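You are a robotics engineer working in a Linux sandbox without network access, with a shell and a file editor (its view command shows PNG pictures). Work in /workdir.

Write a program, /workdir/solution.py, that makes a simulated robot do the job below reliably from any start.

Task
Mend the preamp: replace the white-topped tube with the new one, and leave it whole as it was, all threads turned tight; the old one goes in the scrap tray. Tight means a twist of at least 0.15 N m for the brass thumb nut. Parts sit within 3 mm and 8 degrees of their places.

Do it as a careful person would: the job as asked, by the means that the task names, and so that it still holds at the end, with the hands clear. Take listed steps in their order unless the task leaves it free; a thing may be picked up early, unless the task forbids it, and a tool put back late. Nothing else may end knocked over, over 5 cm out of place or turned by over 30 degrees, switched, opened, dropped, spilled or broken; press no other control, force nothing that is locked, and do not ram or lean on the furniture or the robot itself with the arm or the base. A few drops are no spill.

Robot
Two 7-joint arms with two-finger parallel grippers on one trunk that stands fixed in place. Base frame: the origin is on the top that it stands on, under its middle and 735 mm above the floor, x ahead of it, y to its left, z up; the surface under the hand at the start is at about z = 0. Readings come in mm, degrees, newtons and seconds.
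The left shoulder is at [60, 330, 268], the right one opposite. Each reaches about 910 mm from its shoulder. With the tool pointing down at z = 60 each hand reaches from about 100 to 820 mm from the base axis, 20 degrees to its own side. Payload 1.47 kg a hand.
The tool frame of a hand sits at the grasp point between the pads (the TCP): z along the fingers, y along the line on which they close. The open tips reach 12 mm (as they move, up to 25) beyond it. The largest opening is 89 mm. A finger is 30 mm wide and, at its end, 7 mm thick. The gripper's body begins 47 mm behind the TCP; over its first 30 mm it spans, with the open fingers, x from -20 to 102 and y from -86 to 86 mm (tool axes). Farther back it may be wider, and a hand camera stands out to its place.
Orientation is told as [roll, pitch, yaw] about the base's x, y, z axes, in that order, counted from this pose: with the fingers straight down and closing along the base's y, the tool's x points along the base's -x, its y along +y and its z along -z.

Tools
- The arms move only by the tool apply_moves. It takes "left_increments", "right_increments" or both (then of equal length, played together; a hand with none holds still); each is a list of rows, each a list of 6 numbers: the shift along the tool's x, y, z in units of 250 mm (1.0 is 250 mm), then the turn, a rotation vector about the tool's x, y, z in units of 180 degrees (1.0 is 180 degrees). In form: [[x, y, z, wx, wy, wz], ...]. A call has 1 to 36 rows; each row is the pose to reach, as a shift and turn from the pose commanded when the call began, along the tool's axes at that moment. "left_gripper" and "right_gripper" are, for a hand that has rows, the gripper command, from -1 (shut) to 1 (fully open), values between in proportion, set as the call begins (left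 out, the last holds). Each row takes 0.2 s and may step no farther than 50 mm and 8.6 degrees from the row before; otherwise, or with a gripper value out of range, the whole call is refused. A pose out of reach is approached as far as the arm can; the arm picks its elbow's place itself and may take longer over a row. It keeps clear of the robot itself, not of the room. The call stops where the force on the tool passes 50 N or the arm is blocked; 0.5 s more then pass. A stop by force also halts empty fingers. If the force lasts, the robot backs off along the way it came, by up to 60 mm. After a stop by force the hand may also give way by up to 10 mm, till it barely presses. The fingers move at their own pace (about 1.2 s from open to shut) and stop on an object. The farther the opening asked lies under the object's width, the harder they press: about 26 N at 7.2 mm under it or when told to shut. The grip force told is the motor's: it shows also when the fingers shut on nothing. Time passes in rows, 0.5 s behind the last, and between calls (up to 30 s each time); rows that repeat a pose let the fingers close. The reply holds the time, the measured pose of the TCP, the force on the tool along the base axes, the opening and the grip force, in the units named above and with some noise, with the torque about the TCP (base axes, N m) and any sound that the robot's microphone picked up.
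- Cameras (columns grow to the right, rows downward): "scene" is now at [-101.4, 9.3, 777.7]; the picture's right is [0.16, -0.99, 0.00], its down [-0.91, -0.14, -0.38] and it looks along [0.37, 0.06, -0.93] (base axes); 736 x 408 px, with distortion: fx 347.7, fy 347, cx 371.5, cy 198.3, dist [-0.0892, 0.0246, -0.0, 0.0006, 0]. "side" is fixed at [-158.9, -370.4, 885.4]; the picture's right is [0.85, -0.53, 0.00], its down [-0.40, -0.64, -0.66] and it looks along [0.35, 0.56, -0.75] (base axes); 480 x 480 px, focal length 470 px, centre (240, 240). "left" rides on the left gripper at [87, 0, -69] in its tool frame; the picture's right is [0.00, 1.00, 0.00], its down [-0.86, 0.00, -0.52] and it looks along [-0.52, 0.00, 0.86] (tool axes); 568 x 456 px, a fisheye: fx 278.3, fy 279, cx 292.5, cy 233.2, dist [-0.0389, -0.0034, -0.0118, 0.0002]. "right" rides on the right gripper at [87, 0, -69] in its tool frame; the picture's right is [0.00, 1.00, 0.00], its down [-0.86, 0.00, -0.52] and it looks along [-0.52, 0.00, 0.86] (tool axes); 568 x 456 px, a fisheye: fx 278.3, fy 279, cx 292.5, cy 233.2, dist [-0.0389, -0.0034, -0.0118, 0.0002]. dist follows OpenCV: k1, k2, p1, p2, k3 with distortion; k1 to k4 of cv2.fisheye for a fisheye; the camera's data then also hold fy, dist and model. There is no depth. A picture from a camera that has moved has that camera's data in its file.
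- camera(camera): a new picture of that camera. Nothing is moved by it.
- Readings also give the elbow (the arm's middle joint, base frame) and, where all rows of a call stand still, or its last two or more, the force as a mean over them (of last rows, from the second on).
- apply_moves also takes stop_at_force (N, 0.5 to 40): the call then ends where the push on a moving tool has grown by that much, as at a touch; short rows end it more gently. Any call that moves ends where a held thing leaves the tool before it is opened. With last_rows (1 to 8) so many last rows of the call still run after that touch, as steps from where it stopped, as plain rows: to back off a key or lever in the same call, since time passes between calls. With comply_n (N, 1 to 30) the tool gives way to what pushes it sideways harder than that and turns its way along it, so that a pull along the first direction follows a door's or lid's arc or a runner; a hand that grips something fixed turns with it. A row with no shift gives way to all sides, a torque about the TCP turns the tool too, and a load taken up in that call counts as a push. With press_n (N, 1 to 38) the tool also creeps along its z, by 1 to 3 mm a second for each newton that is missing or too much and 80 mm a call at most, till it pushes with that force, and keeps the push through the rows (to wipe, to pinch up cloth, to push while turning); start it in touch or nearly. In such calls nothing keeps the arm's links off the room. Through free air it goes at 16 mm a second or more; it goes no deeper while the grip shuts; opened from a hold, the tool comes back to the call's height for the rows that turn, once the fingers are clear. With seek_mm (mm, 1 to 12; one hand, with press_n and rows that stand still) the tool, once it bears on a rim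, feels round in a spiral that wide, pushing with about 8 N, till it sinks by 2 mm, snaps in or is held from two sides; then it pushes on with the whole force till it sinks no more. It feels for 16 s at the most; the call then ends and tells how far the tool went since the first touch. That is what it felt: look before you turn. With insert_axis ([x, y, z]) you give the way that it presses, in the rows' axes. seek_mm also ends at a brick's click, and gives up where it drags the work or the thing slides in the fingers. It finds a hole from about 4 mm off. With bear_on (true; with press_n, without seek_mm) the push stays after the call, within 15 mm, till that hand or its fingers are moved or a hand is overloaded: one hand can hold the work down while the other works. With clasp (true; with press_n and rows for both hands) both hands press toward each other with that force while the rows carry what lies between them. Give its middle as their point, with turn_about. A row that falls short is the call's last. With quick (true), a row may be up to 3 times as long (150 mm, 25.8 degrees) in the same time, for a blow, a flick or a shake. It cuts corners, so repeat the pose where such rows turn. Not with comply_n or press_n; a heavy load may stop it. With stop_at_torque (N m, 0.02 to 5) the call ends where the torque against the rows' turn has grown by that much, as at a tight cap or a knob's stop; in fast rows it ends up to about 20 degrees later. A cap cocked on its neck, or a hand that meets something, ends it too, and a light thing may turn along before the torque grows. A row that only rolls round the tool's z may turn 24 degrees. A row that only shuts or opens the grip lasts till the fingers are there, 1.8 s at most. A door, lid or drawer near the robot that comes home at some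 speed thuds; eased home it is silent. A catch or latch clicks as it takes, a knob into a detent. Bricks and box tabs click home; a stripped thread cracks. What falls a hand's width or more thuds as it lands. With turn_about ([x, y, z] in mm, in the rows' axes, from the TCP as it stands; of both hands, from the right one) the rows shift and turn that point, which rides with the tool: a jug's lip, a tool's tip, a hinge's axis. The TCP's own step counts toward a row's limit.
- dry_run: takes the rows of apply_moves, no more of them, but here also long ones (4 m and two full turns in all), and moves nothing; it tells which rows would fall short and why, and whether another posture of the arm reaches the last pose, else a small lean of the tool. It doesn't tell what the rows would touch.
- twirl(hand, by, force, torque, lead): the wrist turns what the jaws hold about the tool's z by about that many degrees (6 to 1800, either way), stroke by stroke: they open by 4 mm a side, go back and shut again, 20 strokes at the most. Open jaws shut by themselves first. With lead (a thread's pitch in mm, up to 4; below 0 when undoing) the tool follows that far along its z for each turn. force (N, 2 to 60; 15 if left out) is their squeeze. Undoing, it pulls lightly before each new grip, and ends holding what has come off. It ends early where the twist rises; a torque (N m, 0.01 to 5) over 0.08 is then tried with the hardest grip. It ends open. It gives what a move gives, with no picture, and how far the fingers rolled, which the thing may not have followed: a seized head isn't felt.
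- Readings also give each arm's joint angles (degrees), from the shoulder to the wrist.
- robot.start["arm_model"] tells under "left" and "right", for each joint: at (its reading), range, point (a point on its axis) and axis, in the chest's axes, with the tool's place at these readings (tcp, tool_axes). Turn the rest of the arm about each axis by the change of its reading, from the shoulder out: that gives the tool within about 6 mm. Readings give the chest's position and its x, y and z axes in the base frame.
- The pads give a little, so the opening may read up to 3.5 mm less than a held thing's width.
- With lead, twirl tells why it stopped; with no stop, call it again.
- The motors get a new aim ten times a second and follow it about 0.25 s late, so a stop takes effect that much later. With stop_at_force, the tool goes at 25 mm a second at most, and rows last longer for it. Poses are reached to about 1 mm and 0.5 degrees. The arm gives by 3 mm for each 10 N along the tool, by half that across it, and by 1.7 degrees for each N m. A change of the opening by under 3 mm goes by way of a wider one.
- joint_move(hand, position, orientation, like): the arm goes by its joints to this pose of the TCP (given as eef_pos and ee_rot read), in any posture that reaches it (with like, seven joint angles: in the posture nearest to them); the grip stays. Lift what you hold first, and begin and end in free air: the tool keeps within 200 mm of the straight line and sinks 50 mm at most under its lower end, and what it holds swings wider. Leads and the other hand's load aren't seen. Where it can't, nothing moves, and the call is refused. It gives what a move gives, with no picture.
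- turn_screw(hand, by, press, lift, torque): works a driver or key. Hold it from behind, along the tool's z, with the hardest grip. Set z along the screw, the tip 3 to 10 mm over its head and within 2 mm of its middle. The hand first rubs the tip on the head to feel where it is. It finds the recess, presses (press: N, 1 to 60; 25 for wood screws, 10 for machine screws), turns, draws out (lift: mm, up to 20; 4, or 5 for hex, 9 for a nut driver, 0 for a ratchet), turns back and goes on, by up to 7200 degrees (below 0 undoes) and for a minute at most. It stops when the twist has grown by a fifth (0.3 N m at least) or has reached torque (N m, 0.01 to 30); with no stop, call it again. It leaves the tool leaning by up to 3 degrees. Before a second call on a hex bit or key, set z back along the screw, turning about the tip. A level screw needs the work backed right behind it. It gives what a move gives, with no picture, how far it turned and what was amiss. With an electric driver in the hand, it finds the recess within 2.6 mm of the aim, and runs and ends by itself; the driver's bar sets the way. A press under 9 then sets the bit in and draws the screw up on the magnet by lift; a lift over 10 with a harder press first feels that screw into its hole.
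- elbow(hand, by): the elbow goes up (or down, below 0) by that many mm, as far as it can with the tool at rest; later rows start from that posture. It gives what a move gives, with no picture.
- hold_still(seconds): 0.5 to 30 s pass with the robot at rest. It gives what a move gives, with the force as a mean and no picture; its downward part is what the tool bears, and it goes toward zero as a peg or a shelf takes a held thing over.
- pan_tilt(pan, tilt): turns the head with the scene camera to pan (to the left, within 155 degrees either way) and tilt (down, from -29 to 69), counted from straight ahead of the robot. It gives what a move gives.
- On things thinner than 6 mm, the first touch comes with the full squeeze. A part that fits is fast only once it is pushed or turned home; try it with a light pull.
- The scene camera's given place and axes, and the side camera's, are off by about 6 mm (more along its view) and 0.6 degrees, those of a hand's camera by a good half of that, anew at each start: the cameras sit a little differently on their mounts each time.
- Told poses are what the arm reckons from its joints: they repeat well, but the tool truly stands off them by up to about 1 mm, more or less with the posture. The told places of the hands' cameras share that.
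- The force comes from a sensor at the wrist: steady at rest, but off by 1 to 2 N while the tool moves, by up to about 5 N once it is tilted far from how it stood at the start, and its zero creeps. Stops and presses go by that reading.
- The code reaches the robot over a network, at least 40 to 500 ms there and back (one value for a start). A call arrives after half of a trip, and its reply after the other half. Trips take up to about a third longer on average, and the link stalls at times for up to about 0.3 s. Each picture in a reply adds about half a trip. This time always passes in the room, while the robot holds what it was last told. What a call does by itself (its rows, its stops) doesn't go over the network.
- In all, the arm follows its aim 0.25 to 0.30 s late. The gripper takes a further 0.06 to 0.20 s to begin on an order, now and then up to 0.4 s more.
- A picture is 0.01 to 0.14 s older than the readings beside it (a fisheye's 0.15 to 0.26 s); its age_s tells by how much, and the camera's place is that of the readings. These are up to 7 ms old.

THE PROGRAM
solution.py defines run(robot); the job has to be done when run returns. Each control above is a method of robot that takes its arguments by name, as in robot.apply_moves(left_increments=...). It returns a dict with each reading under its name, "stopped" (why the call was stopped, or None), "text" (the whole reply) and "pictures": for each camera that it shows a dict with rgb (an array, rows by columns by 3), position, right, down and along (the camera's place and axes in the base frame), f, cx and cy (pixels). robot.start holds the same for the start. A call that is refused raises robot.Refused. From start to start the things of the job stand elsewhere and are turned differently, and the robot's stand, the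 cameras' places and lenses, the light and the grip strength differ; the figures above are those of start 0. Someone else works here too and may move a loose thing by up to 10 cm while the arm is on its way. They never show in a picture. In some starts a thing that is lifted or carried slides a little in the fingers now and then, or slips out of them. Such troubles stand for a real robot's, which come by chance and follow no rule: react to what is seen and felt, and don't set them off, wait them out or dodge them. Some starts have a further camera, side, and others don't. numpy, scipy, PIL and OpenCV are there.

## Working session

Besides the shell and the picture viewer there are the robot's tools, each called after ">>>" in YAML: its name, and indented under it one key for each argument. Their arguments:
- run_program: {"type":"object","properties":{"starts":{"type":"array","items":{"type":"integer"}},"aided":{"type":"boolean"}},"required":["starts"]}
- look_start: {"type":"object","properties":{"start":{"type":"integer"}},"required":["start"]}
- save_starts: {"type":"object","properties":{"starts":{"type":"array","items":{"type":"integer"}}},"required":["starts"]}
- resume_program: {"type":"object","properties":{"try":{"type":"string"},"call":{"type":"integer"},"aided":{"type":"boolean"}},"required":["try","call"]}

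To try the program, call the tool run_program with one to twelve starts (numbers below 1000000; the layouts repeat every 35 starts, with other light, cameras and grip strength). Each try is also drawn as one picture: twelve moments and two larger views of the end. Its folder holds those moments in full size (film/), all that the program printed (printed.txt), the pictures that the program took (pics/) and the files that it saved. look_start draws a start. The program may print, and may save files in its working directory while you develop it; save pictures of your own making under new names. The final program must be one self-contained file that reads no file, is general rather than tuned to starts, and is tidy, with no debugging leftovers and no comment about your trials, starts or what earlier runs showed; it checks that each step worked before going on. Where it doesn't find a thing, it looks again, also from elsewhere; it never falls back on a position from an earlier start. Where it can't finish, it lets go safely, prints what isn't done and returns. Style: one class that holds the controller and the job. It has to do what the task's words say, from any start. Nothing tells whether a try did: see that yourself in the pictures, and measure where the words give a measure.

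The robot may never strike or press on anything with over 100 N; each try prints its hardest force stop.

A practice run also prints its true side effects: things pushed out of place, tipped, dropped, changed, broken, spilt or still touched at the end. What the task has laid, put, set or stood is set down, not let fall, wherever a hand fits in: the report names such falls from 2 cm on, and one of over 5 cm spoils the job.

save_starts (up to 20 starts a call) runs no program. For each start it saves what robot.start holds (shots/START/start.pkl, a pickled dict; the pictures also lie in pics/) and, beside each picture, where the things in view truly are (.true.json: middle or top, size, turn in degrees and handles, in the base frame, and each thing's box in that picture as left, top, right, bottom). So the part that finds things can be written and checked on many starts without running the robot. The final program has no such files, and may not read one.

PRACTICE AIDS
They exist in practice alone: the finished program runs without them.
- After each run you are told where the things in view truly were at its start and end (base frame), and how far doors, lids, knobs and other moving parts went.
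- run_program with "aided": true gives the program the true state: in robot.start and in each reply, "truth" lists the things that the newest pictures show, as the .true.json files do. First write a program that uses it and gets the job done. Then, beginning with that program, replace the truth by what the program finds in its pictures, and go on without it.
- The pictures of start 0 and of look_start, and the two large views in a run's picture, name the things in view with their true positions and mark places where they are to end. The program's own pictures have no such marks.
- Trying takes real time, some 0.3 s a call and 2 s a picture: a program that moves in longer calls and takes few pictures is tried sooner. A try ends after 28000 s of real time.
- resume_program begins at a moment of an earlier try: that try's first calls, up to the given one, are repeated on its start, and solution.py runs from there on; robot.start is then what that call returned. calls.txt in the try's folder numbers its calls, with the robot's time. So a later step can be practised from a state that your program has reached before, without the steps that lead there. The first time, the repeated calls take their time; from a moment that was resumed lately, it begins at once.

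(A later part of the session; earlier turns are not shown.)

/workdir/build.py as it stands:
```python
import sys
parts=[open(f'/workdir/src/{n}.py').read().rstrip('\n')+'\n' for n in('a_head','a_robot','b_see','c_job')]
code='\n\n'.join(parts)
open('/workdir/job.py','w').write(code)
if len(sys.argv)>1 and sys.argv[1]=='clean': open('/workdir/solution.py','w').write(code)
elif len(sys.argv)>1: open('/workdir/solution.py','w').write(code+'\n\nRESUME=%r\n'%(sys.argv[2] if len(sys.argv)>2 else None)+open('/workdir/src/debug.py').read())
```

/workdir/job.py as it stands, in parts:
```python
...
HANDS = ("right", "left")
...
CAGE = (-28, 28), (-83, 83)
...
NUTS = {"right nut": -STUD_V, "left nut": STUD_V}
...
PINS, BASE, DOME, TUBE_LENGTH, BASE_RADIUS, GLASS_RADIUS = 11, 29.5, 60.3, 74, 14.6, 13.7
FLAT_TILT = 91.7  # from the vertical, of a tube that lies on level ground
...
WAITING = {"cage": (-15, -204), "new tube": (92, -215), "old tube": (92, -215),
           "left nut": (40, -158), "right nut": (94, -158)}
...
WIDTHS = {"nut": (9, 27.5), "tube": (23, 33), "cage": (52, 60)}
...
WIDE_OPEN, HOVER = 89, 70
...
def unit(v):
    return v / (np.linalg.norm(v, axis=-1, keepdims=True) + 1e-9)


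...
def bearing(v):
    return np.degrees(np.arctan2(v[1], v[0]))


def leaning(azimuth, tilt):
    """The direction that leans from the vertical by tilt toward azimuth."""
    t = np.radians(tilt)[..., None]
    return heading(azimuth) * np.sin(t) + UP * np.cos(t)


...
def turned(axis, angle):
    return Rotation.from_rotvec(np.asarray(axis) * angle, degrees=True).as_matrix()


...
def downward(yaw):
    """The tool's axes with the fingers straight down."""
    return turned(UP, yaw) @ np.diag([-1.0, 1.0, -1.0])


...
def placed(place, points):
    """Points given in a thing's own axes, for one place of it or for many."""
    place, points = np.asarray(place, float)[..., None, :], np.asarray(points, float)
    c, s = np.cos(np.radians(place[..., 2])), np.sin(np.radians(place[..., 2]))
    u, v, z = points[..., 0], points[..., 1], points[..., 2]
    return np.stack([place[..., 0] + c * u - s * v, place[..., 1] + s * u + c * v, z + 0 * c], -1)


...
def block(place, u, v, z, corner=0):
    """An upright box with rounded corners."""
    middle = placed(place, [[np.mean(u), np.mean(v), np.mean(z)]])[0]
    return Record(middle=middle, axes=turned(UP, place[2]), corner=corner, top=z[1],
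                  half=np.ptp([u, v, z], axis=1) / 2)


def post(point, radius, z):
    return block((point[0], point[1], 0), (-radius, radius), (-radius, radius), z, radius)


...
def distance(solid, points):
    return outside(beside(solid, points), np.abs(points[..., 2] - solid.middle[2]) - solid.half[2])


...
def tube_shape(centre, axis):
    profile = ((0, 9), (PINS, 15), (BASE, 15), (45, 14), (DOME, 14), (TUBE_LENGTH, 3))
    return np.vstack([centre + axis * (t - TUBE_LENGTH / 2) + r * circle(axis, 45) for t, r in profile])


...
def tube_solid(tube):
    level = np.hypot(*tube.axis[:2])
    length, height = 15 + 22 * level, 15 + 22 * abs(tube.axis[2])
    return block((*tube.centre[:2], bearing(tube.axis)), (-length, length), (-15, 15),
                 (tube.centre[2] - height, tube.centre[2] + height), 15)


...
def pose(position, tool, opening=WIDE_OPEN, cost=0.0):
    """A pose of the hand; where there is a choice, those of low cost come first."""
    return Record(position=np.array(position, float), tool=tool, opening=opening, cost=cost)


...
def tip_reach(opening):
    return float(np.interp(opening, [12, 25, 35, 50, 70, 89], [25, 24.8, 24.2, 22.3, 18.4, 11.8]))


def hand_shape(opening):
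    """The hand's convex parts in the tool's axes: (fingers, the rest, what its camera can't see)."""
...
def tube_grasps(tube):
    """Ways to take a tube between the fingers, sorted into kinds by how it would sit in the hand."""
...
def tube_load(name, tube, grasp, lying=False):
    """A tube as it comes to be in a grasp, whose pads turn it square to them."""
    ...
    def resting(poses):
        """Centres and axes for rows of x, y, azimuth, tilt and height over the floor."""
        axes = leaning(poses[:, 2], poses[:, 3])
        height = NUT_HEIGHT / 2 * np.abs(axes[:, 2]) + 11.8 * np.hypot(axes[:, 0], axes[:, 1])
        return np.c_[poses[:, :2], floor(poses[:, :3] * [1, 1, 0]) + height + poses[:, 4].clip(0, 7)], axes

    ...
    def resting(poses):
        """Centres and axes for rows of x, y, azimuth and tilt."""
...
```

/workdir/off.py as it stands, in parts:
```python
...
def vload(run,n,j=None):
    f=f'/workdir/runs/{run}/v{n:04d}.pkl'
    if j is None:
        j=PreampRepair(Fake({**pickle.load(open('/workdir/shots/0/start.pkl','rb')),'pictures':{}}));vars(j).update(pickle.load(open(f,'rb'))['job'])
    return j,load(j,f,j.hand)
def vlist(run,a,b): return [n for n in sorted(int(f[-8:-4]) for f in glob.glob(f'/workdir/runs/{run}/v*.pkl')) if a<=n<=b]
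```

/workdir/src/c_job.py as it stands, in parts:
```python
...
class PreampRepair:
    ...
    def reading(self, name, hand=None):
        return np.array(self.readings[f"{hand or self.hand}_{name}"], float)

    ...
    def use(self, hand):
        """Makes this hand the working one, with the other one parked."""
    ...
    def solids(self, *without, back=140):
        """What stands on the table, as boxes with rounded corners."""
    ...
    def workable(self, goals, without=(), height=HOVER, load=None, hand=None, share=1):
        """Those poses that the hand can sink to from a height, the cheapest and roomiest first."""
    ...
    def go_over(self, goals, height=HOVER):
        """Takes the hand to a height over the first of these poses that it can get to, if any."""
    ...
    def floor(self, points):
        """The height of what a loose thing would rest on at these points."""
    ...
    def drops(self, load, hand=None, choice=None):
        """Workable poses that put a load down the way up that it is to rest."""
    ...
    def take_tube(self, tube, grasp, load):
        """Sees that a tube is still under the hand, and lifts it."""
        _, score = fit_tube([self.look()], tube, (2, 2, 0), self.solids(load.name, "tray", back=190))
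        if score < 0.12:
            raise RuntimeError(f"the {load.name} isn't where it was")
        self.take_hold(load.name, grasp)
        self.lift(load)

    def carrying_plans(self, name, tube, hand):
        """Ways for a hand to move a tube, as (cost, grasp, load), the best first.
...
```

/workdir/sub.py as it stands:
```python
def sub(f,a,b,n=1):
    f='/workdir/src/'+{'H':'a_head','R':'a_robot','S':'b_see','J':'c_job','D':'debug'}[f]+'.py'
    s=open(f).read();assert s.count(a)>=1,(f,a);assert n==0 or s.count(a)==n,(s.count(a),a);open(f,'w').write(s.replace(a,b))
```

```bash
cd /workdir && python3 build.py && cat > t26.py <<'E'
"coverage of tube grasps for tubes at the start"
from off import *
import sys
from multiprocessing import Pool
j,v=vload('044_start84',vlist('044_start84',42,100)[0])
tray=j.loose['tray']
def case(seed):
    r=np.random.default_rng(seed);lying=sys.argv[1]=='lying'
    j.preamp=j.board=np.array([(195,150,0.),(245,200,0.),(245,200,0.),(245,250,0.)][r.integers(4)]);j.last_seen={};j.loose={'tray':tray}
    S=j.solids(back=190)
    while True:
        u,w=(r.uniform(-125,125),r.uniform(105,350)) if lying else (r.uniform(-130,130),r.uniform(-220,300))
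        c=placed(j.preamp,[[u,w,0]])[0];az=r.uniform(0,360)
        axis=leaning(az,np.array(FLAT_TILT if lying else 0.))
        fl=j.floor(c+np.outer([-26,0,23],axis)*[1,1,0])
        if np.ptp(fl)>0: continue
        c[2]=fl[0]+(14.3 if lying else 37)
        P=tube_shape(c,axis)
        if min(distance(s,P).min() for s in S)>(0.5 if lying else 8) and fl[0]<20: break
    tube=Record(centre=c,axis=axis,tilt=FLAT_TILT if lying else 0,score=1);tube.solid=tube_solid(tube)
    j.loose['new tube']=tube.solid;j.last_seen['new tube']=c;t=time.time()
    P={h:j.carrying_plans('new tube',tube,h) for h in HANDS}
    return seed,j.preamp[:2].tolist(),round(u),round(w),round(az),{h[0]:(len(p),round(p[0][0]) if p else None) for h,p in P.items()},round(time.time()-t)
if __name__=='__main__':
    with Pool(2) as p: R=p.map(case,range(int(sys.argv[2])),1)
    bad=[r for r in R if not any(n for n,_ in r[5].values())]
    print(len(R),'cases, no plan:',len(bad),'time',np.mean([r[-1] for r in R]),max(r[-1] for r in R))
    for r in bad: print(r[:5])
    print('poor',[r[:6] for r in R if r not in bad and min(c for n,c in r[5].values() if n)>60])
E
OMP_NUM_THREADS=1 timeout 280 python3 t26.py standing 100; OMP_NUM_THREADS=1 timeout 280 python3 t26.py lying 60
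```

```text
100 cases, no plan: 4 time 3.54 7
(17, [245.0, 200.0], -88, 70, 133)
(47, [195.0, 150.0], -49, 152, 325)
(67, [245.0, 250.0], -97, 47, 107)
(75, [245.0, 200.0], -90, 125, 246)
poor []
```

```bash
cd /workdir && (OMP_NUM_THREADS=1 timeout 570 python3 t26.py lying 70)
```

```text
70 cases, no plan: 4 time 9.557142857142857 19
(8, [245.0, 200.0], -32, 131, 172)
(20, [245.0, 250.0], -10, 135, 188)
(29, [245.0, 250.0], -93, 110, 142)
(64, [245.0, 200.0], 90, 126, 355)
poor [(5, [245.0, 200.0], -112, 199, 147, {'r': (4, 88), 'l': (2, 88)}), (7, [245.0, 250.0], 99, 295, 81, {'r': (0, None), 'l': (44, 61)}), (22, [245.0, 250.0], -75, 127, 235, {'r': (0, None), 'l': (8, 74)}), (26, [245.0, 250.0], -66, 122, 257, {'r': (0, None), 'l': (6, 62)}), (47, [195.0, 150.0], 63, 219, 37, {'r': (23, 73), 'l': (12, 64)})]
```

```bash
cd /workdir && cat > t27.py <<'E'
"fallbacks for tube grasps in tight spots"
from off import *
import sys,job
from multiprocessing import Pool
j,v=vload('044_start84',vlist('044_start84',42,100)[0])
tray=j.loose['tray'];F0=dict(j.fitted)
def sample_case(seed,lying):
    r=np.random.default_rng(seed);j.fitted=dict(F0)
    j.preamp=j.board=np.array([(195,150,0.),(245,200,0.),(245,200,0.),(245,200,0.),(245,200,0.),(245,250,0.)][r.integers(6)]);j.last_seen={};j.loose={'tray':tray}
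    S=j.solids(back=190)
    while True:
        u,w=(r.uniform(-115,125),r.uniform(105,240)) if lying else (r.uniform(-125,120),r.uniform(0,230))
        c=placed(j.preamp,[[u,w,0]])[0];az=r.uniform(0,360)
        axis=leaning(az,np.array(FLAT_TILT if lying else 0.))
        fl=j.floor(c+np.outer([-26,0,23],axis)*[1,1,0])
        if np.ptp(fl)>0 or np.hypot(c[0]-60,c[1]-330)<105: continue
        c[2]=fl[0]+(14.3 if lying else 37)
        P=tube_shape(c,axis)
        if min(distance(s,P).min() for s in S)>(0.5 if lying else 5) and fl[0]<20: break
    tube=Record(centre=c,axis=axis,tilt=FLAT_TILT if lying else 0,score=1);tube.solid=tube_solid(tube)
    j.loose['new tube']=tube.solid;j.last_seen['new tube']=c
    return tube,(seed,j.preamp[:2].tolist(),round(u),round(w),round(az))
def has_plan(tube,share):
    name='new tube'
    for hand in HANDS:
        for lying in {0:[False],FLAT_TILT:[True,False]}[tube.tilt]:
            for grasps in sorted(tube_grasps(tube),key=lambda g:g[0].cost):
                if tube_load(name,tube,grasps[0],lying).resting[2,2]>-0.45: continue
                for g in islice(j.workable(grasps,[name],hand=hand,share=share),1 if tube.tilt else 3):
                    if next(j.drops(tube_load(name,tube,g,lying),hand,4),None): return True
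    return False
def open_up():
    j.fitted={'other tube':26}
    j.loose['cage']=block((*placed(j.board,[[-15,-204,0]])[0,:2],0),*CAGE,(9,93))
    for n in NUTS: j.loose[n]=post(placed(j.board,[[*WAITING[n],0]])[0],13,(9,22))
def case(a):
    tube,info=sample_case(*a)
    if has_plan(tube,1): return None
    out=[has_plan(tube,0.4)]
    open_up()
    return info,out+[has_plan(tube,1),has_plan(tube,0.4)]
if __name__=='__main__':
    with Pool(2) as p: R=p.map(case,[(s,sys.argv[1]=='lying') for s in range(int(sys.argv[2]))],1)
    for r in R:
        if r: print(r)
E
time OMP_NUM_THREADS=1 timeout 570 python3 t27.py lying 150; time OMP_NUM_THREADS=1 timeout 200 python3 t27.py standing 150
```

```text
((5, [245.0, 200.0], 42, 137, 157), [False, False, False])
((8, [245.0, 200.0], -26, 143, 6), [False, False, False])
((11, [195.0, 150.0], 93, 122, 168), [False, False, False])
((41, [245.0, 200.0], 72, 128, 334), [False, False, False])
((42, [195.0, 150.0], 80, 128, 8), [False, False, False])
((60, [245.0, 200.0], 11, 133, 155), [False, False, False])
((67, [245.0, 200.0], -85, 174, 107), [True, False, True])
((76, [245.0, 200.0], 8, 136, 177), [False, False, False])
((80, [245.0, 250.0], -27, 143, 336), [False, False, False])
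((81, [195.0, 150.0], 68, 133, 162), [False, False, False])
((82, [245.0, 200.0], 90, 134, 353), [True, False, False])
((85, [245.0, 200.0], 44, 129, 189), [False, False, False])
((87, [245.0, 200.0], 73, 128, 173), [False, False, False])
((97, [195.0, 150.0], -28, 138, 322), [False, False, False])
((98, [245.0, 200.0], -78, 108, 89), [False, False, False])
((103, [245.0, 200.0], 41, 132, 13), [False, False, False])
((104, [245.0, 200.0], 83, 135, 174), [False, False, False])
((106, [245.0, 200.0], 98, 124, 141), [False, False, False])
((113, [245.0, 200.0], -74, 111, 255), [False, False, False])
((121, [245.0, 200.0], -22, 134, 11), [False, False, False])
((132, [245.0, 250.0], 67, 133, 342), [False, False, False])
((133, [245.0, 200.0], 34, 136, 181), [False, False, False])
((137, [245.0, 200.0], 7, 129, 169), [False, False, False])
((139, [245.0, 200.0], -78, 140, 305), [False, False, False])
((147, [195.0, 150.0], 24, 122, 2), [False, False, False])
((29, [245.0, 250.0], -93, 5, 142), [True, True, True])
((66, [245.0, 250.0], -69, 105, 272), [False, False, True])
((95, [245.0, 200.0], -62, 115, 104), [True, True, True])
real	4m32.929s
user	8m53.276s
sys	0m0.100s

real	0m26.107s
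user	0m51.022s
sys	0m0.124s
```

```bash
cd /workdir && cp -r src src_bak046 && python3 - <<'E'
from sub import sub
sub('H','''WIDTHS = {"nut": (9, 27.5), "tube": (23, 33), "cage": (52, 60)}''','''WIDTHS = {"nut": [(9, 27.5)], "tube": [(23, 33), (68, 77)], "cage": [(52, 60)]}''')
sub('J','''        least, most = WIDTHS[name.split()[-1]]
        if not least < self.reading("grip_width") < most:
''','''        if not any(least < self.reading("grip_width") < most for least, most in WIDTHS[name.split()[-1]]):
''')
sub('H','''    return list(kinds.values())

''','''    return list(kinds.values())


def end_grasps(tube):
    """Ways to take a lying tube by its two ends, for where the fingers have no room beside it."""
    grasps = []
    for side, lean in product((90, -90), (0, 12, -12, 24, -24)):
        tool = downward(bearing(tube.axis) + side) @ turned((0, 1, 0), lean)
        offset = -lean / 4, 0, 10.5 - abs(lean) / 10 - tip_reach(TUBE_LENGTH)
        grasps.append(pose(tube.centre + tool @ offset, tool, WIDE_OPEN, 30 + abs(lean) / 4))
    return grasps

''')
sub('H','''    axis = unit(tube.axis - across * (tube.axis @ across))
''','''    slant = tube.axis @ across
    axis = tube.axis if abs(slant) > 0.9 else unit(tube.axis - across * slant)
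''')
sub('J','''        opening = 75 if cage else 42
''','''        opening = max(np.ptp(load.points[:, 1]) + 12, 42)
''')
sub('J','''    def carrying_plans(self, name, tube, hand):''','''    def carrying_plans(self, name, tube, hand, share):''')
sub('J','''        plans, kinds = [], tube_grasps(tube)
''','''        plans, kinds = [], tube_grasps(tube) + [end_grasps(tube)] * int(tube.tilt > 80)
''')
sub('J','''                for grasp in islice(self.workable(grasps, [name], hand=hand), 1 if tube.tilt else 3):''',
'''                for grasp in islice(self.workable(grasps, [name], hand=hand, share=share), 1 if tube.tilt else 3):''')
sub('J','''        plans = {hand: self.carrying_plans(name, tube, hand) for hand in HANDS}
        costs = {hand: plans[hand][0][0] - 10 * (hand == self.hand) for hand in HANDS if plans[hand]}
        for hand in sorted(costs, key=costs.get):
            self.use(hand)
            for _, grasp, load in plans[hand][:40]:
                if self.go_over([grasp]):
                    return self.take_tube(tube, grasp, load)
''','''        for share in (1, 0.4):
            plans = {hand: self.carrying_plans(name, tube, hand, share) for hand in HANDS}
            costs = {hand: plans[hand][0][0] - 10 * (hand == self.hand) for hand in HANDS if plans[hand]}
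            for hand in sorted(costs, key=costs.get):
                self.use(hand)
                for _, grasp, load in plans[hand][:40]:
                    if self.go_over([grasp]):
                        return self.take_tube(tube, grasp, load)
''')
E
python3 build.py && python3 - <<'E'
from off import *
t=Record(centre=np.array([0,0,14.3]),axis=leaning(0.,np.array(91.7)),tilt=91.7)
for g in end_grasps(t)[:5]:
    F=np.vstack(hand_shape(74)[0])@g.tool.T+g.position
    print('lowest finger',F[:,2].min().round(1),'axis in tool',(t.centre-g.position)@g.tool,'tip',tip_reach(74))
E
sed -i 's/for grasps in sorted(tube_grasps(tube),key=lambda g:g\[0\].cost):/for grasps in sorted(tube_grasps(tube)+[end_grasps(tube)]*int(tube.tilt>80),key=lambda g:g[0].cost):/' t27.py;  OMP_NUM_THREADS=1 timeout 570 python3 t27.py lying 150
```

```text
Traceback (most recent call last):
  File "<stdin>", line 7, in <module>
  File "/workdir/sub.py", line 3, in sub
    s=open(f).read();assert s.count(a)>=1,(f,a);assert n==0 or s.count(a)==n,(s.count(a),a);open(f,'w').write(s.replace(a,b))
                            ^^^^^^^^^^^^^
AssertionError: ('/workdir/src/a_head.py', '    return list(kinds.values())\n\n')
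Traceback (most recent call last):
  File "<stdin>", line 3, in <module>
NameError: name 'end_grasps' is not defined. Did you mean: 'nut_grasps'?
multiprocessing.pool.RemoteTraceback: 
"""
Traceback (most recent call last):
  File "/workdir/t27.py", line 38, in case
    if has_plan(tube,1): return None
       ~~~~~~~~^^^^^^^^
  File "/workdir/t27.py", line 27, in has_plan
    for grasps in sorted(tube_grasps(tube)+[end_grasps(tube)]*int(tube.tilt>80),key=lambda g:g[0].cost):
                                            ^^^^^^^^^^
NameError: name 'end_grasps' is not defined. Did you mean: 'nut_grasps'?
"""

The above exception was the direct cause of the following exception:

Traceback (most recent call last):
  File "/workdir/t27.py", line 43, in <module>
    with Pool(2) as p: R=p.map(case,[(s,sys.argv[1]=='lying') for s in range(int(sys.argv[2]))],1)
                         ~~~~~^^^^^^^^^^^^^^^^^^^^^^^^^^^^^^^^^^^^^^^^^^^^^^^^^^^^^^^^^^^^^^^^^^^^
NameError: name 'end_grasps' is not defined
```

```bash
cd /workdir; cat sub.py; diff -r src src_bak046; grep -n "def tube_grasps\|def tube_load\|def drops\|def carrying_plans\|def fetch_tube\|def workable\|def tip_reach\|def hand_shape" src/*.py
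```

```text
def sub(f,a,b,n=1):
    f='/workdir/src/'+{'H':'a_head','R':'a_robot','S':'b_see','J':'c_job','D':'debug'}[f]+'.py'
    s=open(f).read();assert s.count(a)>=1,(f,a);assert n==0 or s.count(a)==n,(s.count(a),a);open(f,'w').write(s.replace(a,b))
diff -r src/a_head.py src_bak046/a_head.py
55c55
< WIDTHS = {"nut": [(9, 27.5)], "tube": [(23, 33), (68, 77)], "cage": [(52, 60)]}
---
> WIDTHS = {"nut": (9, 27.5), "tube": (23, 33), "cage": (52, 60)}
diff -r src/c_job.py src_bak046/c_job.py
132c132,133
<         if not any(least < self.reading("grip_width") < most for least, most in WIDTHS[name.split()[-1]]):
---
>         least, most = WIDTHS[name.split()[-1]]
>         if not least < self.reading("grip_width") < most:
src/a_robot.py:21:def tip_reach(opening):
src/a_robot.py:25:def hand_shape(opening):
src/a_robot.py:109:def tube_grasps(tube):
src/a_robot.py:166:def tube_load(name, tube, grasp, lying=False):
src/c_job.py:189:    def workable(self, goals, without=(), height=HOVER, load=None, hand=None, share=1):
src/c_job.py:469:    def drops(self, load, hand=None, choice=None):
src/c_job.py:504:    def carrying_plans(self, name, tube, hand):
src/c_job.py:520:    def fetch_tube(self, name, tube):
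```

```bash
cd /workdir; cat src/a_head.py; cat src/a_robot.py
```

```text
"""Mends the preamp: swaps its white-topped tube for the new one and closes it up again.

Lengths are in mm and angles in degrees. A "place" is (x, y, turn) on the table. The preamp's own
axes start in the middle of its cage: u points to its back and v to its left.
"""
import re
from collections import defaultdict
from functools import lru_cache, partial
from heapq import heappop, heappush
from itertools import islice, product, tee
from types import SimpleNamespace as Record

import cv2
import numpy as np
from scipy.optimize import least_squares
from scipy.spatial.transform import Rotation

UP = np.array([0.0, 0.0, 1.0])
HANDS = ("right", "left")

# Heights over the table.
MAT, TRAY_FLOOR, TRAY_RIM, CHASSIS, CAGE_TOP, STUD_TOP = 9, 4, 28, 39, 123, 135
TRANSFORMER_TOP, CAPACITOR_TOP = 78, 75
# The preamp's parts, in its own axes.
BOARD = (-60, 120), (-240, 240)
BODY = (-45, 105), (-105, 105)
TRANSFORMER = (56, 98), (19, 80)
CAPACITORS = (77, -69, 0), (77, -30, 0)
KNOBS = (-58, -45), (-82, 82)
RING_STANDS = (-15, 180, 0), (75, 180, 0)
CAGE = (-28, 28), (-83, 83)
TRAY = (-57, 57), (-42, 42)
STUD_V, SOCKET_V = 68, 26
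NUTS = {"right nut": -STUD_V, "left nut": STUD_V}
CAGE_HEIGHT, HOLE_RADIUS, THREAD_TURNS, PITCH = 84, 3.3, 6, 1.0
NUT_HEIGHT, NUT_RADIUS, BOSS, BOSS_RADIUS = 13, 12.2, 4, 6.5  # The boss is the narrow underside of a nut.
# A tube, along its axis: pins, brown base, glass, and a dome round DOME.
PINS, BASE, DOME, TUBE_LENGTH, BASE_RADIUS, GLASS_RADIUS = 11, 29.5, 60.3, 74, 14.6, 13.7
FLAT_TILT = 91.7  # from the vertical, of a tube that lies on level ground
# Where parts wait on the free end of the mat, in the board's axes.
WAITING = {"cage": (-15, -204), "new tube": (92, -215), "old tube": (92, -215),
           "left nut": (40, -158), "right nut": (94, -158)}
# A tube or a nut that is laid at this spot, with its top this way, is easy to stand up.
LYING_SPOT, TUBE_WAY, NUT_WAY = (40, -190), 235, 205
# How a nut gets back upright, by the quarter turns that it is off: the hand's lean as it takes the
# nut and its roll from there, after which the nut falls the rest of a quarter turn.
NUT_ROLLS = (), ((30, -65), (-30, 65), (15, -50), (-15, 50), (45, -65), (0, 50)), ((45, -80), (-30, 80))
# How to get at a nut in a tight spot: the hand's lean, how far beside the nut the fingers go down,
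# and the share of its usual room that the hand keeps.
NUT_REACHES = sorted(product((0, 12, -12, 25, -25), (0, 5.5, -5.5, 9, -9, 12, -12), (1, 0.6, 0.3)),
                     key=lambda reach: abs(reach[0]) / 3 + reach[1] ** 2 / 10 - 14 * reach[2])
# How far the TCP is over the underside of what the hand holds from above.
NUT_HOLD, TUBE_HOLD, CAGE_HOLD = 27.5, 65, 83
# What the opening reads with a thing between the fingers.
WIDTHS = {"nut": [(9, 27.5)], "tube": [(23, 33), (68, 77)], "cage": [(52, 60)]}
# The hand's turns against the preamp as a tube goes in (clear of the posts, with the red mark in
# view), and their costs.
FITTING_TURNS = (-52, 0), (45, 3)
# How far back from a point and how high over it the hand is held to look at it, best first.
CLOSE_UP = (90, 100), (40, 120), (140, 115), (90, 160), (0, 160), (-50, 190)
FROM_ABOVE = (20, 85), (0, 120), (-40, 130), (60, 130)
TIGHT = 0.28  # N m, with a margin over what is asked
# Joint angles of an arm that is out of the way, and of one that is about to work.
PARKED = {"right": (-20, -30, 0, 120, 0, 90, 0), "left": (-168, 25, 0, 95, 0, 60, 0)}
READY = {"right": (45, -10, 0, 105, 0, 85, 0), "left": (-25, -20, 0, 105, 0, 95, 0)}
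HAND_CAMERA = np.array([87.0, 0.0, -69.0])
ROW_UNITS = np.array([250, 250, 250, 180, 180, 180])
WIDE_OPEN, HOVER = 89, 70


# ---------------------------------------------------------------------------------- geometry

def unit(v):
    return v / (np.linalg.norm(v, axis=-1, keepdims=True) + 1e-9)


def heading(angle):
    a = np.radians(angle)
    return np.stack([np.cos(a), np.sin(a), np.zeros_like(a)], -1)


def bearing(v):
    return np.degrees(np.arctan2(v[1], v[0]))


def leaning(azimuth, tilt):
    """The direction that leans from the vertical by tilt toward azimuth."""
    t = np.radians(tilt)[..., None]
    return heading(azimuth) * np.sin(t) + UP * np.cos(t)


def wrapped(angle):
    return (angle + 180) % 360 - 180


def turned(axis, angle):
    return Rotation.from_rotvec(np.asarray(axis) * angle, degrees=True).as_matrix()


def turn_between(a, b):
    """The rotation vector from orientation a to b, in the axes of a."""
    return Rotation.from_matrix(a.T @ b).as_rotvec(degrees=True)


def aligning(a, b):
    """The least rotation that takes direction a to b."""
    return turned(unit(np.cross(a, b)), np.degrees(np.arccos(np.clip(a @ b, -1, 1))))


def downward(yaw):
    """The tool's axes with the fingers straight down."""
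    return turned(UP, yaw) @ np.diag([-1.0, 1.0, -1.0])


def grid(*axes):
    return np.stack(np.meshgrid(*axes, indexing="ij"), -1).astype(float)


def placed(place, points):
    """Points given in a thing's own axes, for one place of it or for many."""
    place, points = np.asarray(place, float)[..., None, :], np.asarray(points, float)
    c, s = np.cos(np.radians(place[..., 2])), np.sin(np.radians(place[..., 2]))
    u, v, z = points[..., 0], points[..., 1], points[..., 2]
    return np.stack([place[..., 0] + c * u - s * v, place[..., 1] + s * u + c * v, z + 0 * c], -1)


def rim(shape, z, spacing=10):
    """Points round a rectangle, and their outward normals."""
    points, normals = [], []
    for k in (0, 1):
        low, high = shape[1 - k]
        for t in np.linspace(low + 5, high - 5, int((high - low) / spacing) + 1):
            for side, sign in zip(shape[k], (-1, 1)):
                points.append((side, t, z) if k == 0 else (t, side, z))
                normals.append((sign, 0, 0) if k == 0 else (0, sign, 0))
    return np.array(points, float), np.array(normals, float)


def block(place, u, v, z, corner=0):
    """An upright box with rounded corners."""
    middle = placed(place, [[np.mean(u), np.mean(v), np.mean(z)]])[0]
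    return Record(middle=middle, axes=turned(UP, place[2]), corner=corner, top=z[1],
                  half=np.ptp([u, v, z], axis=1) / 2)


def post(point, radius, z):
    return block((point[0], point[1], 0), (-radius, radius), (-radius, radius), z, radius)


def outside(a, b):
    """The signed distance from a shape, given the distances along two of its axes."""
    return np.hypot(np.maximum(a, 0), np.maximum(b, 0)) + np.minimum(np.maximum(a, b), 0)


def beside(solid, points):
    """The signed distance of points from a solid, as seen from above."""
    d = np.abs((points - solid.middle) @ solid.axes) - solid.half + solid.corner
    return outside(d[..., 0], d[..., 1]) - solid.corner


def distance(solid, points):
    return outside(beside(solid, points), np.abs(points[..., 2] - solid.middle[2]) - solid.half[2])


def hidden(solids, eye, points):
    """Which points the solids hide from the eye."""
    covered, span = np.zeros(points.shape[:-1], bool), np.vstack([eye, points.reshape(-1, 3)]).T.copy()
    low, high = span.min(1), span.max(1)
    for solid in solids:
        if (np.abs(solid.middle - (low + high) / 2) > (high - low) / 2 + np.abs(solid.axes) @ solid.half).any():
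            continue
        start, way = (eye - solid.middle) @ solid.axes, (points - eye) @ solid.axes + 1e-9
        half = solid.half - np.array([0.2, 0.2, 0]) * solid.corner
        a, b = (-half - start) / way, (half - start) / way
        covered |= np.minimum(a, b).max(-1).clip(0) < np.maximum(a, b).min(-1).clip(None, 1)
    return covered


def shell(x, y, z, far_y=None, spacing=7):
    """Points on a box whose width may change from y at z[0] to far_y at z[1]."""
    far_y = far_y or y
    counts = [int(abs(b - a) / spacing) + 2 for a, b in (x, far_y, z)]
    s = grid(*[np.linspace(0, 1, n) for n in counts]).reshape(-1, 3)
    a, b, c = s[((s == 0) | (s == 1)).any(1)].T
    across = (1 - c) * (y[0] + b * (y[1] - y[0])) + c * (far_y[0] + b * (far_y[1] - far_y[0]))
    return np.c_[x[0] + a * (x[1] - x[0]), across, z[0] + c * (z[1] - z[0])]


def circle(axis, step):
    """Directions all round an axis, or round each of many."""
    a = unit(np.cross(axis, [0.6, 0.8, 0.01]))
    return heading(np.arange(0.0, 360, step))[:, :2] @ np.stack([a, np.cross(axis, a)], -2)


def nut_shape(centre, axis):
    return np.vstack([centre + axis * t * NUT_HEIGHT + NUT_RADIUS * circle(axis, 45) for t in (-0.5, 0.5)])


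def tube_shape(centre, axis):
    profile = ((0, 9), (PINS, 15), (BASE, 15), (45, 14), (DOME, 14), (TUBE_LENGTH, 3))
    return np.vstack([centre + axis * (t - TUBE_LENGTH / 2) + r * circle(axis, 45) for t, r in profile])


def chassis_solids(place):
    """The row of knobs, the preamp's body and what is fixed on top of it."""
    return ([block(place, *KNOBS, (MAT, 34)), block(place, *BODY, (MAT, CHASSIS)),
             block(place, *TRANSFORMER, (CHASSIS, TRANSFORMER_TOP))]
            + [post(can, 12, (CHASSIS, CAPACITOR_TOP)) for can in placed(place, CAPACITORS)])


def tube_solid(tube):
    level = np.hypot(*tube.axis[:2])
    length, height = 15 + 22 * level, 15 + 22 * abs(tube.axis[2])
    return block((*tube.centre[:2], bearing(tube.axis)), (-length, length), (-15, 15),
                 (tube.centre[2] - height, tube.centre[2] + height), 15)


def climb(score, start, span, rounds=5, steps=2):
    """Finds the best of a score over ever finer grids; the score takes many tries at once."""
    best, span = np.array(start, float), np.array(span, float)
    moves = grid(*[np.linspace(-1, 1, 2 * steps + 1) if s else [0] for s in span])
    for _ in range(rounds):
        tries = best + moves.reshape(-1, len(span)) * span
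        values = np.concatenate([score(tries[i:i + 4000]) for i in range(0, len(tries), 4000)])
        best, span = tries[np.argmax(values)], span / 2
    return best, values.max()


def peaks(values, count):
    """Flat indices of the highest local peaks of a map."""
    values = values.astype(np.float32)
    top = (values >= cv2.dilate(values, np.ones((7, 7), np.uint8))) & (values > 0)
    return sorted(np.flatnonzero(top), key=lambda i: -values.flat[i])[:count]


# ---------------------------------------------------------------------------------- hand and arm

def pose(position, tool, opening=WIDE_OPEN, cost=0.0):
    """A pose of the hand; where there is a choice, those of low cost come first."""
    return Record(position=np.array(position, float), tool=tool, opening=opening, cost=cost)


def shifted(goal, step):
    return pose(goal.position + step, goal.tool, goal.opening, goal.cost)


def raised(goal, height):
    return shifted(goal, UP * height)


def between(a, b, share):
    return pose(a.position + (b.position - a.position) * share,
                a.tool @ turned(turn_between(a.tool, b.tool), share))


def tip_reach(opening):
    return float(np.interp(opening, [12, 25, 35, 50, 70, 89], [25, 24.8, 24.2, 22.3, 18.4, 11.8]))


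def hand_shape(opening):
    """The hand's convex parts in the tool's axes: (fingers, the rest, what its camera can't see)."""
    tip, pad = tip_reach(opening), opening / 2
    finger = [shell((-15, 15), (pad, pad + 7), (tip, tip - 12)),
              shell((-15, 15), (pad, pad + 13), (tip - 12, tip - 42))]
    knuckle = [shell((-18, 18), (pad, pad + 14), (tip - 42, tip - 72), (pad - 5, pad + 43), 10),
               shell((-18, 18), (pad - 5, pad + 48), (tip - 72, tip - 90), spacing=12)]
    body = [shell((-22, 38), (-52, 52), (-47, -160), spacing=14)]
    behind = [shell((68, 112), (-15, 15), (-66, -106), spacing=12),
              shell((38, 68), (-15, 15), (-85, -130), spacing=15),
              shell((-58, -22), (-30, 30), (-88, -127), spacing=14)]
    return (finger + [part * [1, -1, 1] for part in finger],
            knuckle + [part * [1, -1, 1] for part in knuckle] + body, behind)


@lru_cache(None)
def hand_points(opening):
    """Points on the hand, and the room that each of them needs."""
    fingers, body, behind = hand_shape(opening)
    fingers, rest = np.vstack(fingers), np.vstack(body + behind)
    return np.vstack([fingers, rest]), np.repeat([2, 7], [len(fingers), len(rest)])


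def hand_room(goal, solids, load=None, share=1):
    """How much more than this share of their usual room the hand and its load have at a pose."""
    points, needs = hand_points(round(goal.opening))
    over_table = (goal.position[2] + points @ goal.tool[2] - needs)[needs > 2].min()
    needs = needs * share
    if load is not None:
        points, needs = np.vstack([points, load]), np.r_[needs, np.full(len(load), 6)]
    points = goal.position + points @ goal.tool.T
    near = [solid for solid in solids if beside(solid, goal.position) < 220]
    return min([over_table] + [(distance(solid, points) - needs).min() for solid in near])


def arm_at(model, angles):
    """The arm's joints and its tool's pose at these joint angles."""
    angles = np.array(angles, float)
    turn, shift, joints, axes = np.eye(3), model.chest, [], []
    steps = turned(model.axis, (angles - model.at)[:, None])
    for point, axis, step in zip(model.point, model.axis, steps):
        joints.append(turn @ point + shift)
        axes.append(turn @ axis)
        turn = turn @ step
        shift = joints[-1] - turn @ point
    arm = pose(turn @ model.tcp + shift, turn @ model.tool_axes.T)
    arm.angles, arm.joints, arm.axes = angles, np.array(joints), np.array(axes)
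    return arm


def posture(model, goal):
    """The arm as near to a pose as it gets with its elbow up; "fits" tells if it gets there."""
    upright = np.array([0, 0, 0.02, 0, 0, 0])

    def misses(angles):
        arm = arm_at(model, np.r_[angles, 0])
        return np.r_[arm.position - goal.position, 200 * (arm.tool - goal.tool)[:, 2], upright @ angles]

    def slopes(angles):
        arm = arm_at(model, np.r_[angles, 0])
        motion = np.c_[np.cross(arm.axes, arm.position - arm.joints),
                       200 * np.cross(arm.axes, arm.tool[:, 2])]
        return np.vstack([np.radians(motion[:6]).T, upright])

    low, high = np.array([[-130, -85, -42, 25, -110, 15], [130, 90, 42, 180, 110, 165]])
    swing = bearing(goal.position - 200 * goal.tool[:, 2] - model.point[0]) * model.axis[0, 2]
    start = np.clip([swing, -10, 0, 110, 0, 80], low + 1, high - 1)
    best = least_squares(misses, start, slopes, (low, high), ftol=1e-3, max_nfev=40)
    arm = arm_at(model, np.r_[best.x, 0])
    roll = turn_between(arm.tool, goal.tool)[2] * np.sign(arm.axes[6] @ arm.tool[:, 2])
    arm = arm_at(model, np.r_[best.x, roll])
    arm.fits = np.linalg.norm(best.fun[:6]) < 1.5 and abs(roll) < 165
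    return arm


def arm_room(arm, solids):
    """How much room the forearm and the wrist have."""
    bends = [arm.joints[3], arm.joints[5], arm.position - 247 * arm.tool[:, 2],
             arm.position - 170 * arm.tool[:, 2]]
    spine = np.vstack([np.linspace(a, b, 5)[1:] for a, b in zip(bends, bends[1:])])
    others = [solid for solid in solids if beside(solid, arm.joints[0]) > 0]  # all but its own stand
    return min([spine[:, 2].min() - MAT] + [distance(solid, spine).min() for solid in others]) - 55


def tube_grasps(tube):
    """Ways to take a tube between the fingers, sorted into kinds by how it would sit in the hand."""
    if tube.tilt == 0:
        choices = [(yaw, 53, 45, 0) for yaw in range(0, 360, 15)]
    else:
        choices = [(bearing(tube.axis) + flip + skew, along, opening, cost + (48 - along) / 7)
                   for flip in (0, 180) for along in (48, 36, 28, 20)
                   for skew, opening, cost in ((0, 54, 0), (0, 42, 2), (0, 36, 5), (12, 46, 5), (-12, 46, 5))]
    kinds = defaultdict(list)
    for yaw, along, opening, cost in choices:
        for lean in range(-60, 61, 15):
            tool = downward(yaw) @ turned((0, 1, 0), lean)
            fingers = tool[:, 2]
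            position = tube.centre + tube.axis * (along - TUBE_LENGTH / 2) - 12 * fingers
            grasp = pose(position, tool, opening, cost + (lean / 15) ** 2 / 2 + abs(lean) / 10)
            grasps = kinds[(along, *np.round(tube.axis @ tool, 1)[::2])]
            if tube.tilt <= 65:
                grasps.append(grasp)
                continue
            # The fingers' corners reach only so deep under the middle of a lying tube.
            corner = 12.8 * abs(fingers[2]) + 15 * abs(tool[2, 0])
            for depth, extra in ((10.5, 0), (4, 6), (-1.5, 20))[:3 if abs(lean) <= 15 else 2]:
                grasps.append(pose(position + UP * (corner - depth), tool, opening, grasp.cost + extra))
    return list(kinds.values())


def carried(name, points, grasp, righting=np.eye(3), lying=False):
    """A thing in the hand: its outline in the tool's axes, and the tool's axes to put it down with."""
    return Record(name=name, points=(points - grasp.position) @ grasp.tool, resting=righting @ grasp.tool,
                  lying=lying)


def nut_grasps(nut, lean, roll, aside):
    """Ways to put the fingers round a nut, at a lean from which a roll turns it toward upright."""
    way, rim_, faces = bearing(nut.axis), (40, 34, 30), (26, 20)
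    if nut.tilt % 180 == 0:
        choices = [(yaw, rim_, 0) for yaw in range(0, 360, 15)]
    elif roll:
        choices = [(way + 180 * (roll > 0), rim_, 0)]
    else:
        choices = [(way + turn + skew, faces if turn % 180 else rim_, abs(skew))
                   for turn in range(0, 360, 90 if abs(nut.tilt - 90) < 25 else 180) for skew in (0, -16, 16)]
    offset = lean / 4.5, 0, NUT_HEIGHT / 2 - NUT_HOLD - min(abs(lean) / 6, 3.3)
    tools = [(downward(yaw) @ turned((0, 1, 0), lean), -aside * heading(yaw), openings, cost)
             for yaw, openings, cost in choices]
    return [pose(nut.centre + step + tool @ offset, tool, opening, cost + 6 * k)
            for tool, step, openings, cost in tools for k, opening in enumerate(openings)]


def nut_load(name, nut, grasp, roll):
    """A nut in a grasp; unless it is upright after the roll, it is to lie where it can be rolled on."""
    righting, lying = turned(grasp.tool[:, 1], roll), nut.tilt - abs(roll) > 55
    if lying:
        righting = turned(UP, NUT_WAY - bearing(righting @ nut.axis)) @ righting
    return carried(name, nut_shape(nut.centre, nut.axis), grasp, righting, lying)


def tube_load(name, tube, grasp, lying=False):
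    """A tube as it comes to be in a grasp, whose pads turn it square to them."""
    across = grasp.tool[:, 1]
    axis = unit(tube.axis - across * (tube.axis @ across))
    way = bearing(axis)
    righting = (turned(UP, TUBE_WAY - way) @ aligning(axis, leaning(way, FLAT_TILT)) if lying else
                aligning(axis, UP))
    return carried(name, tube_shape(tube.centre, axis), grasp, righting, lying)
```

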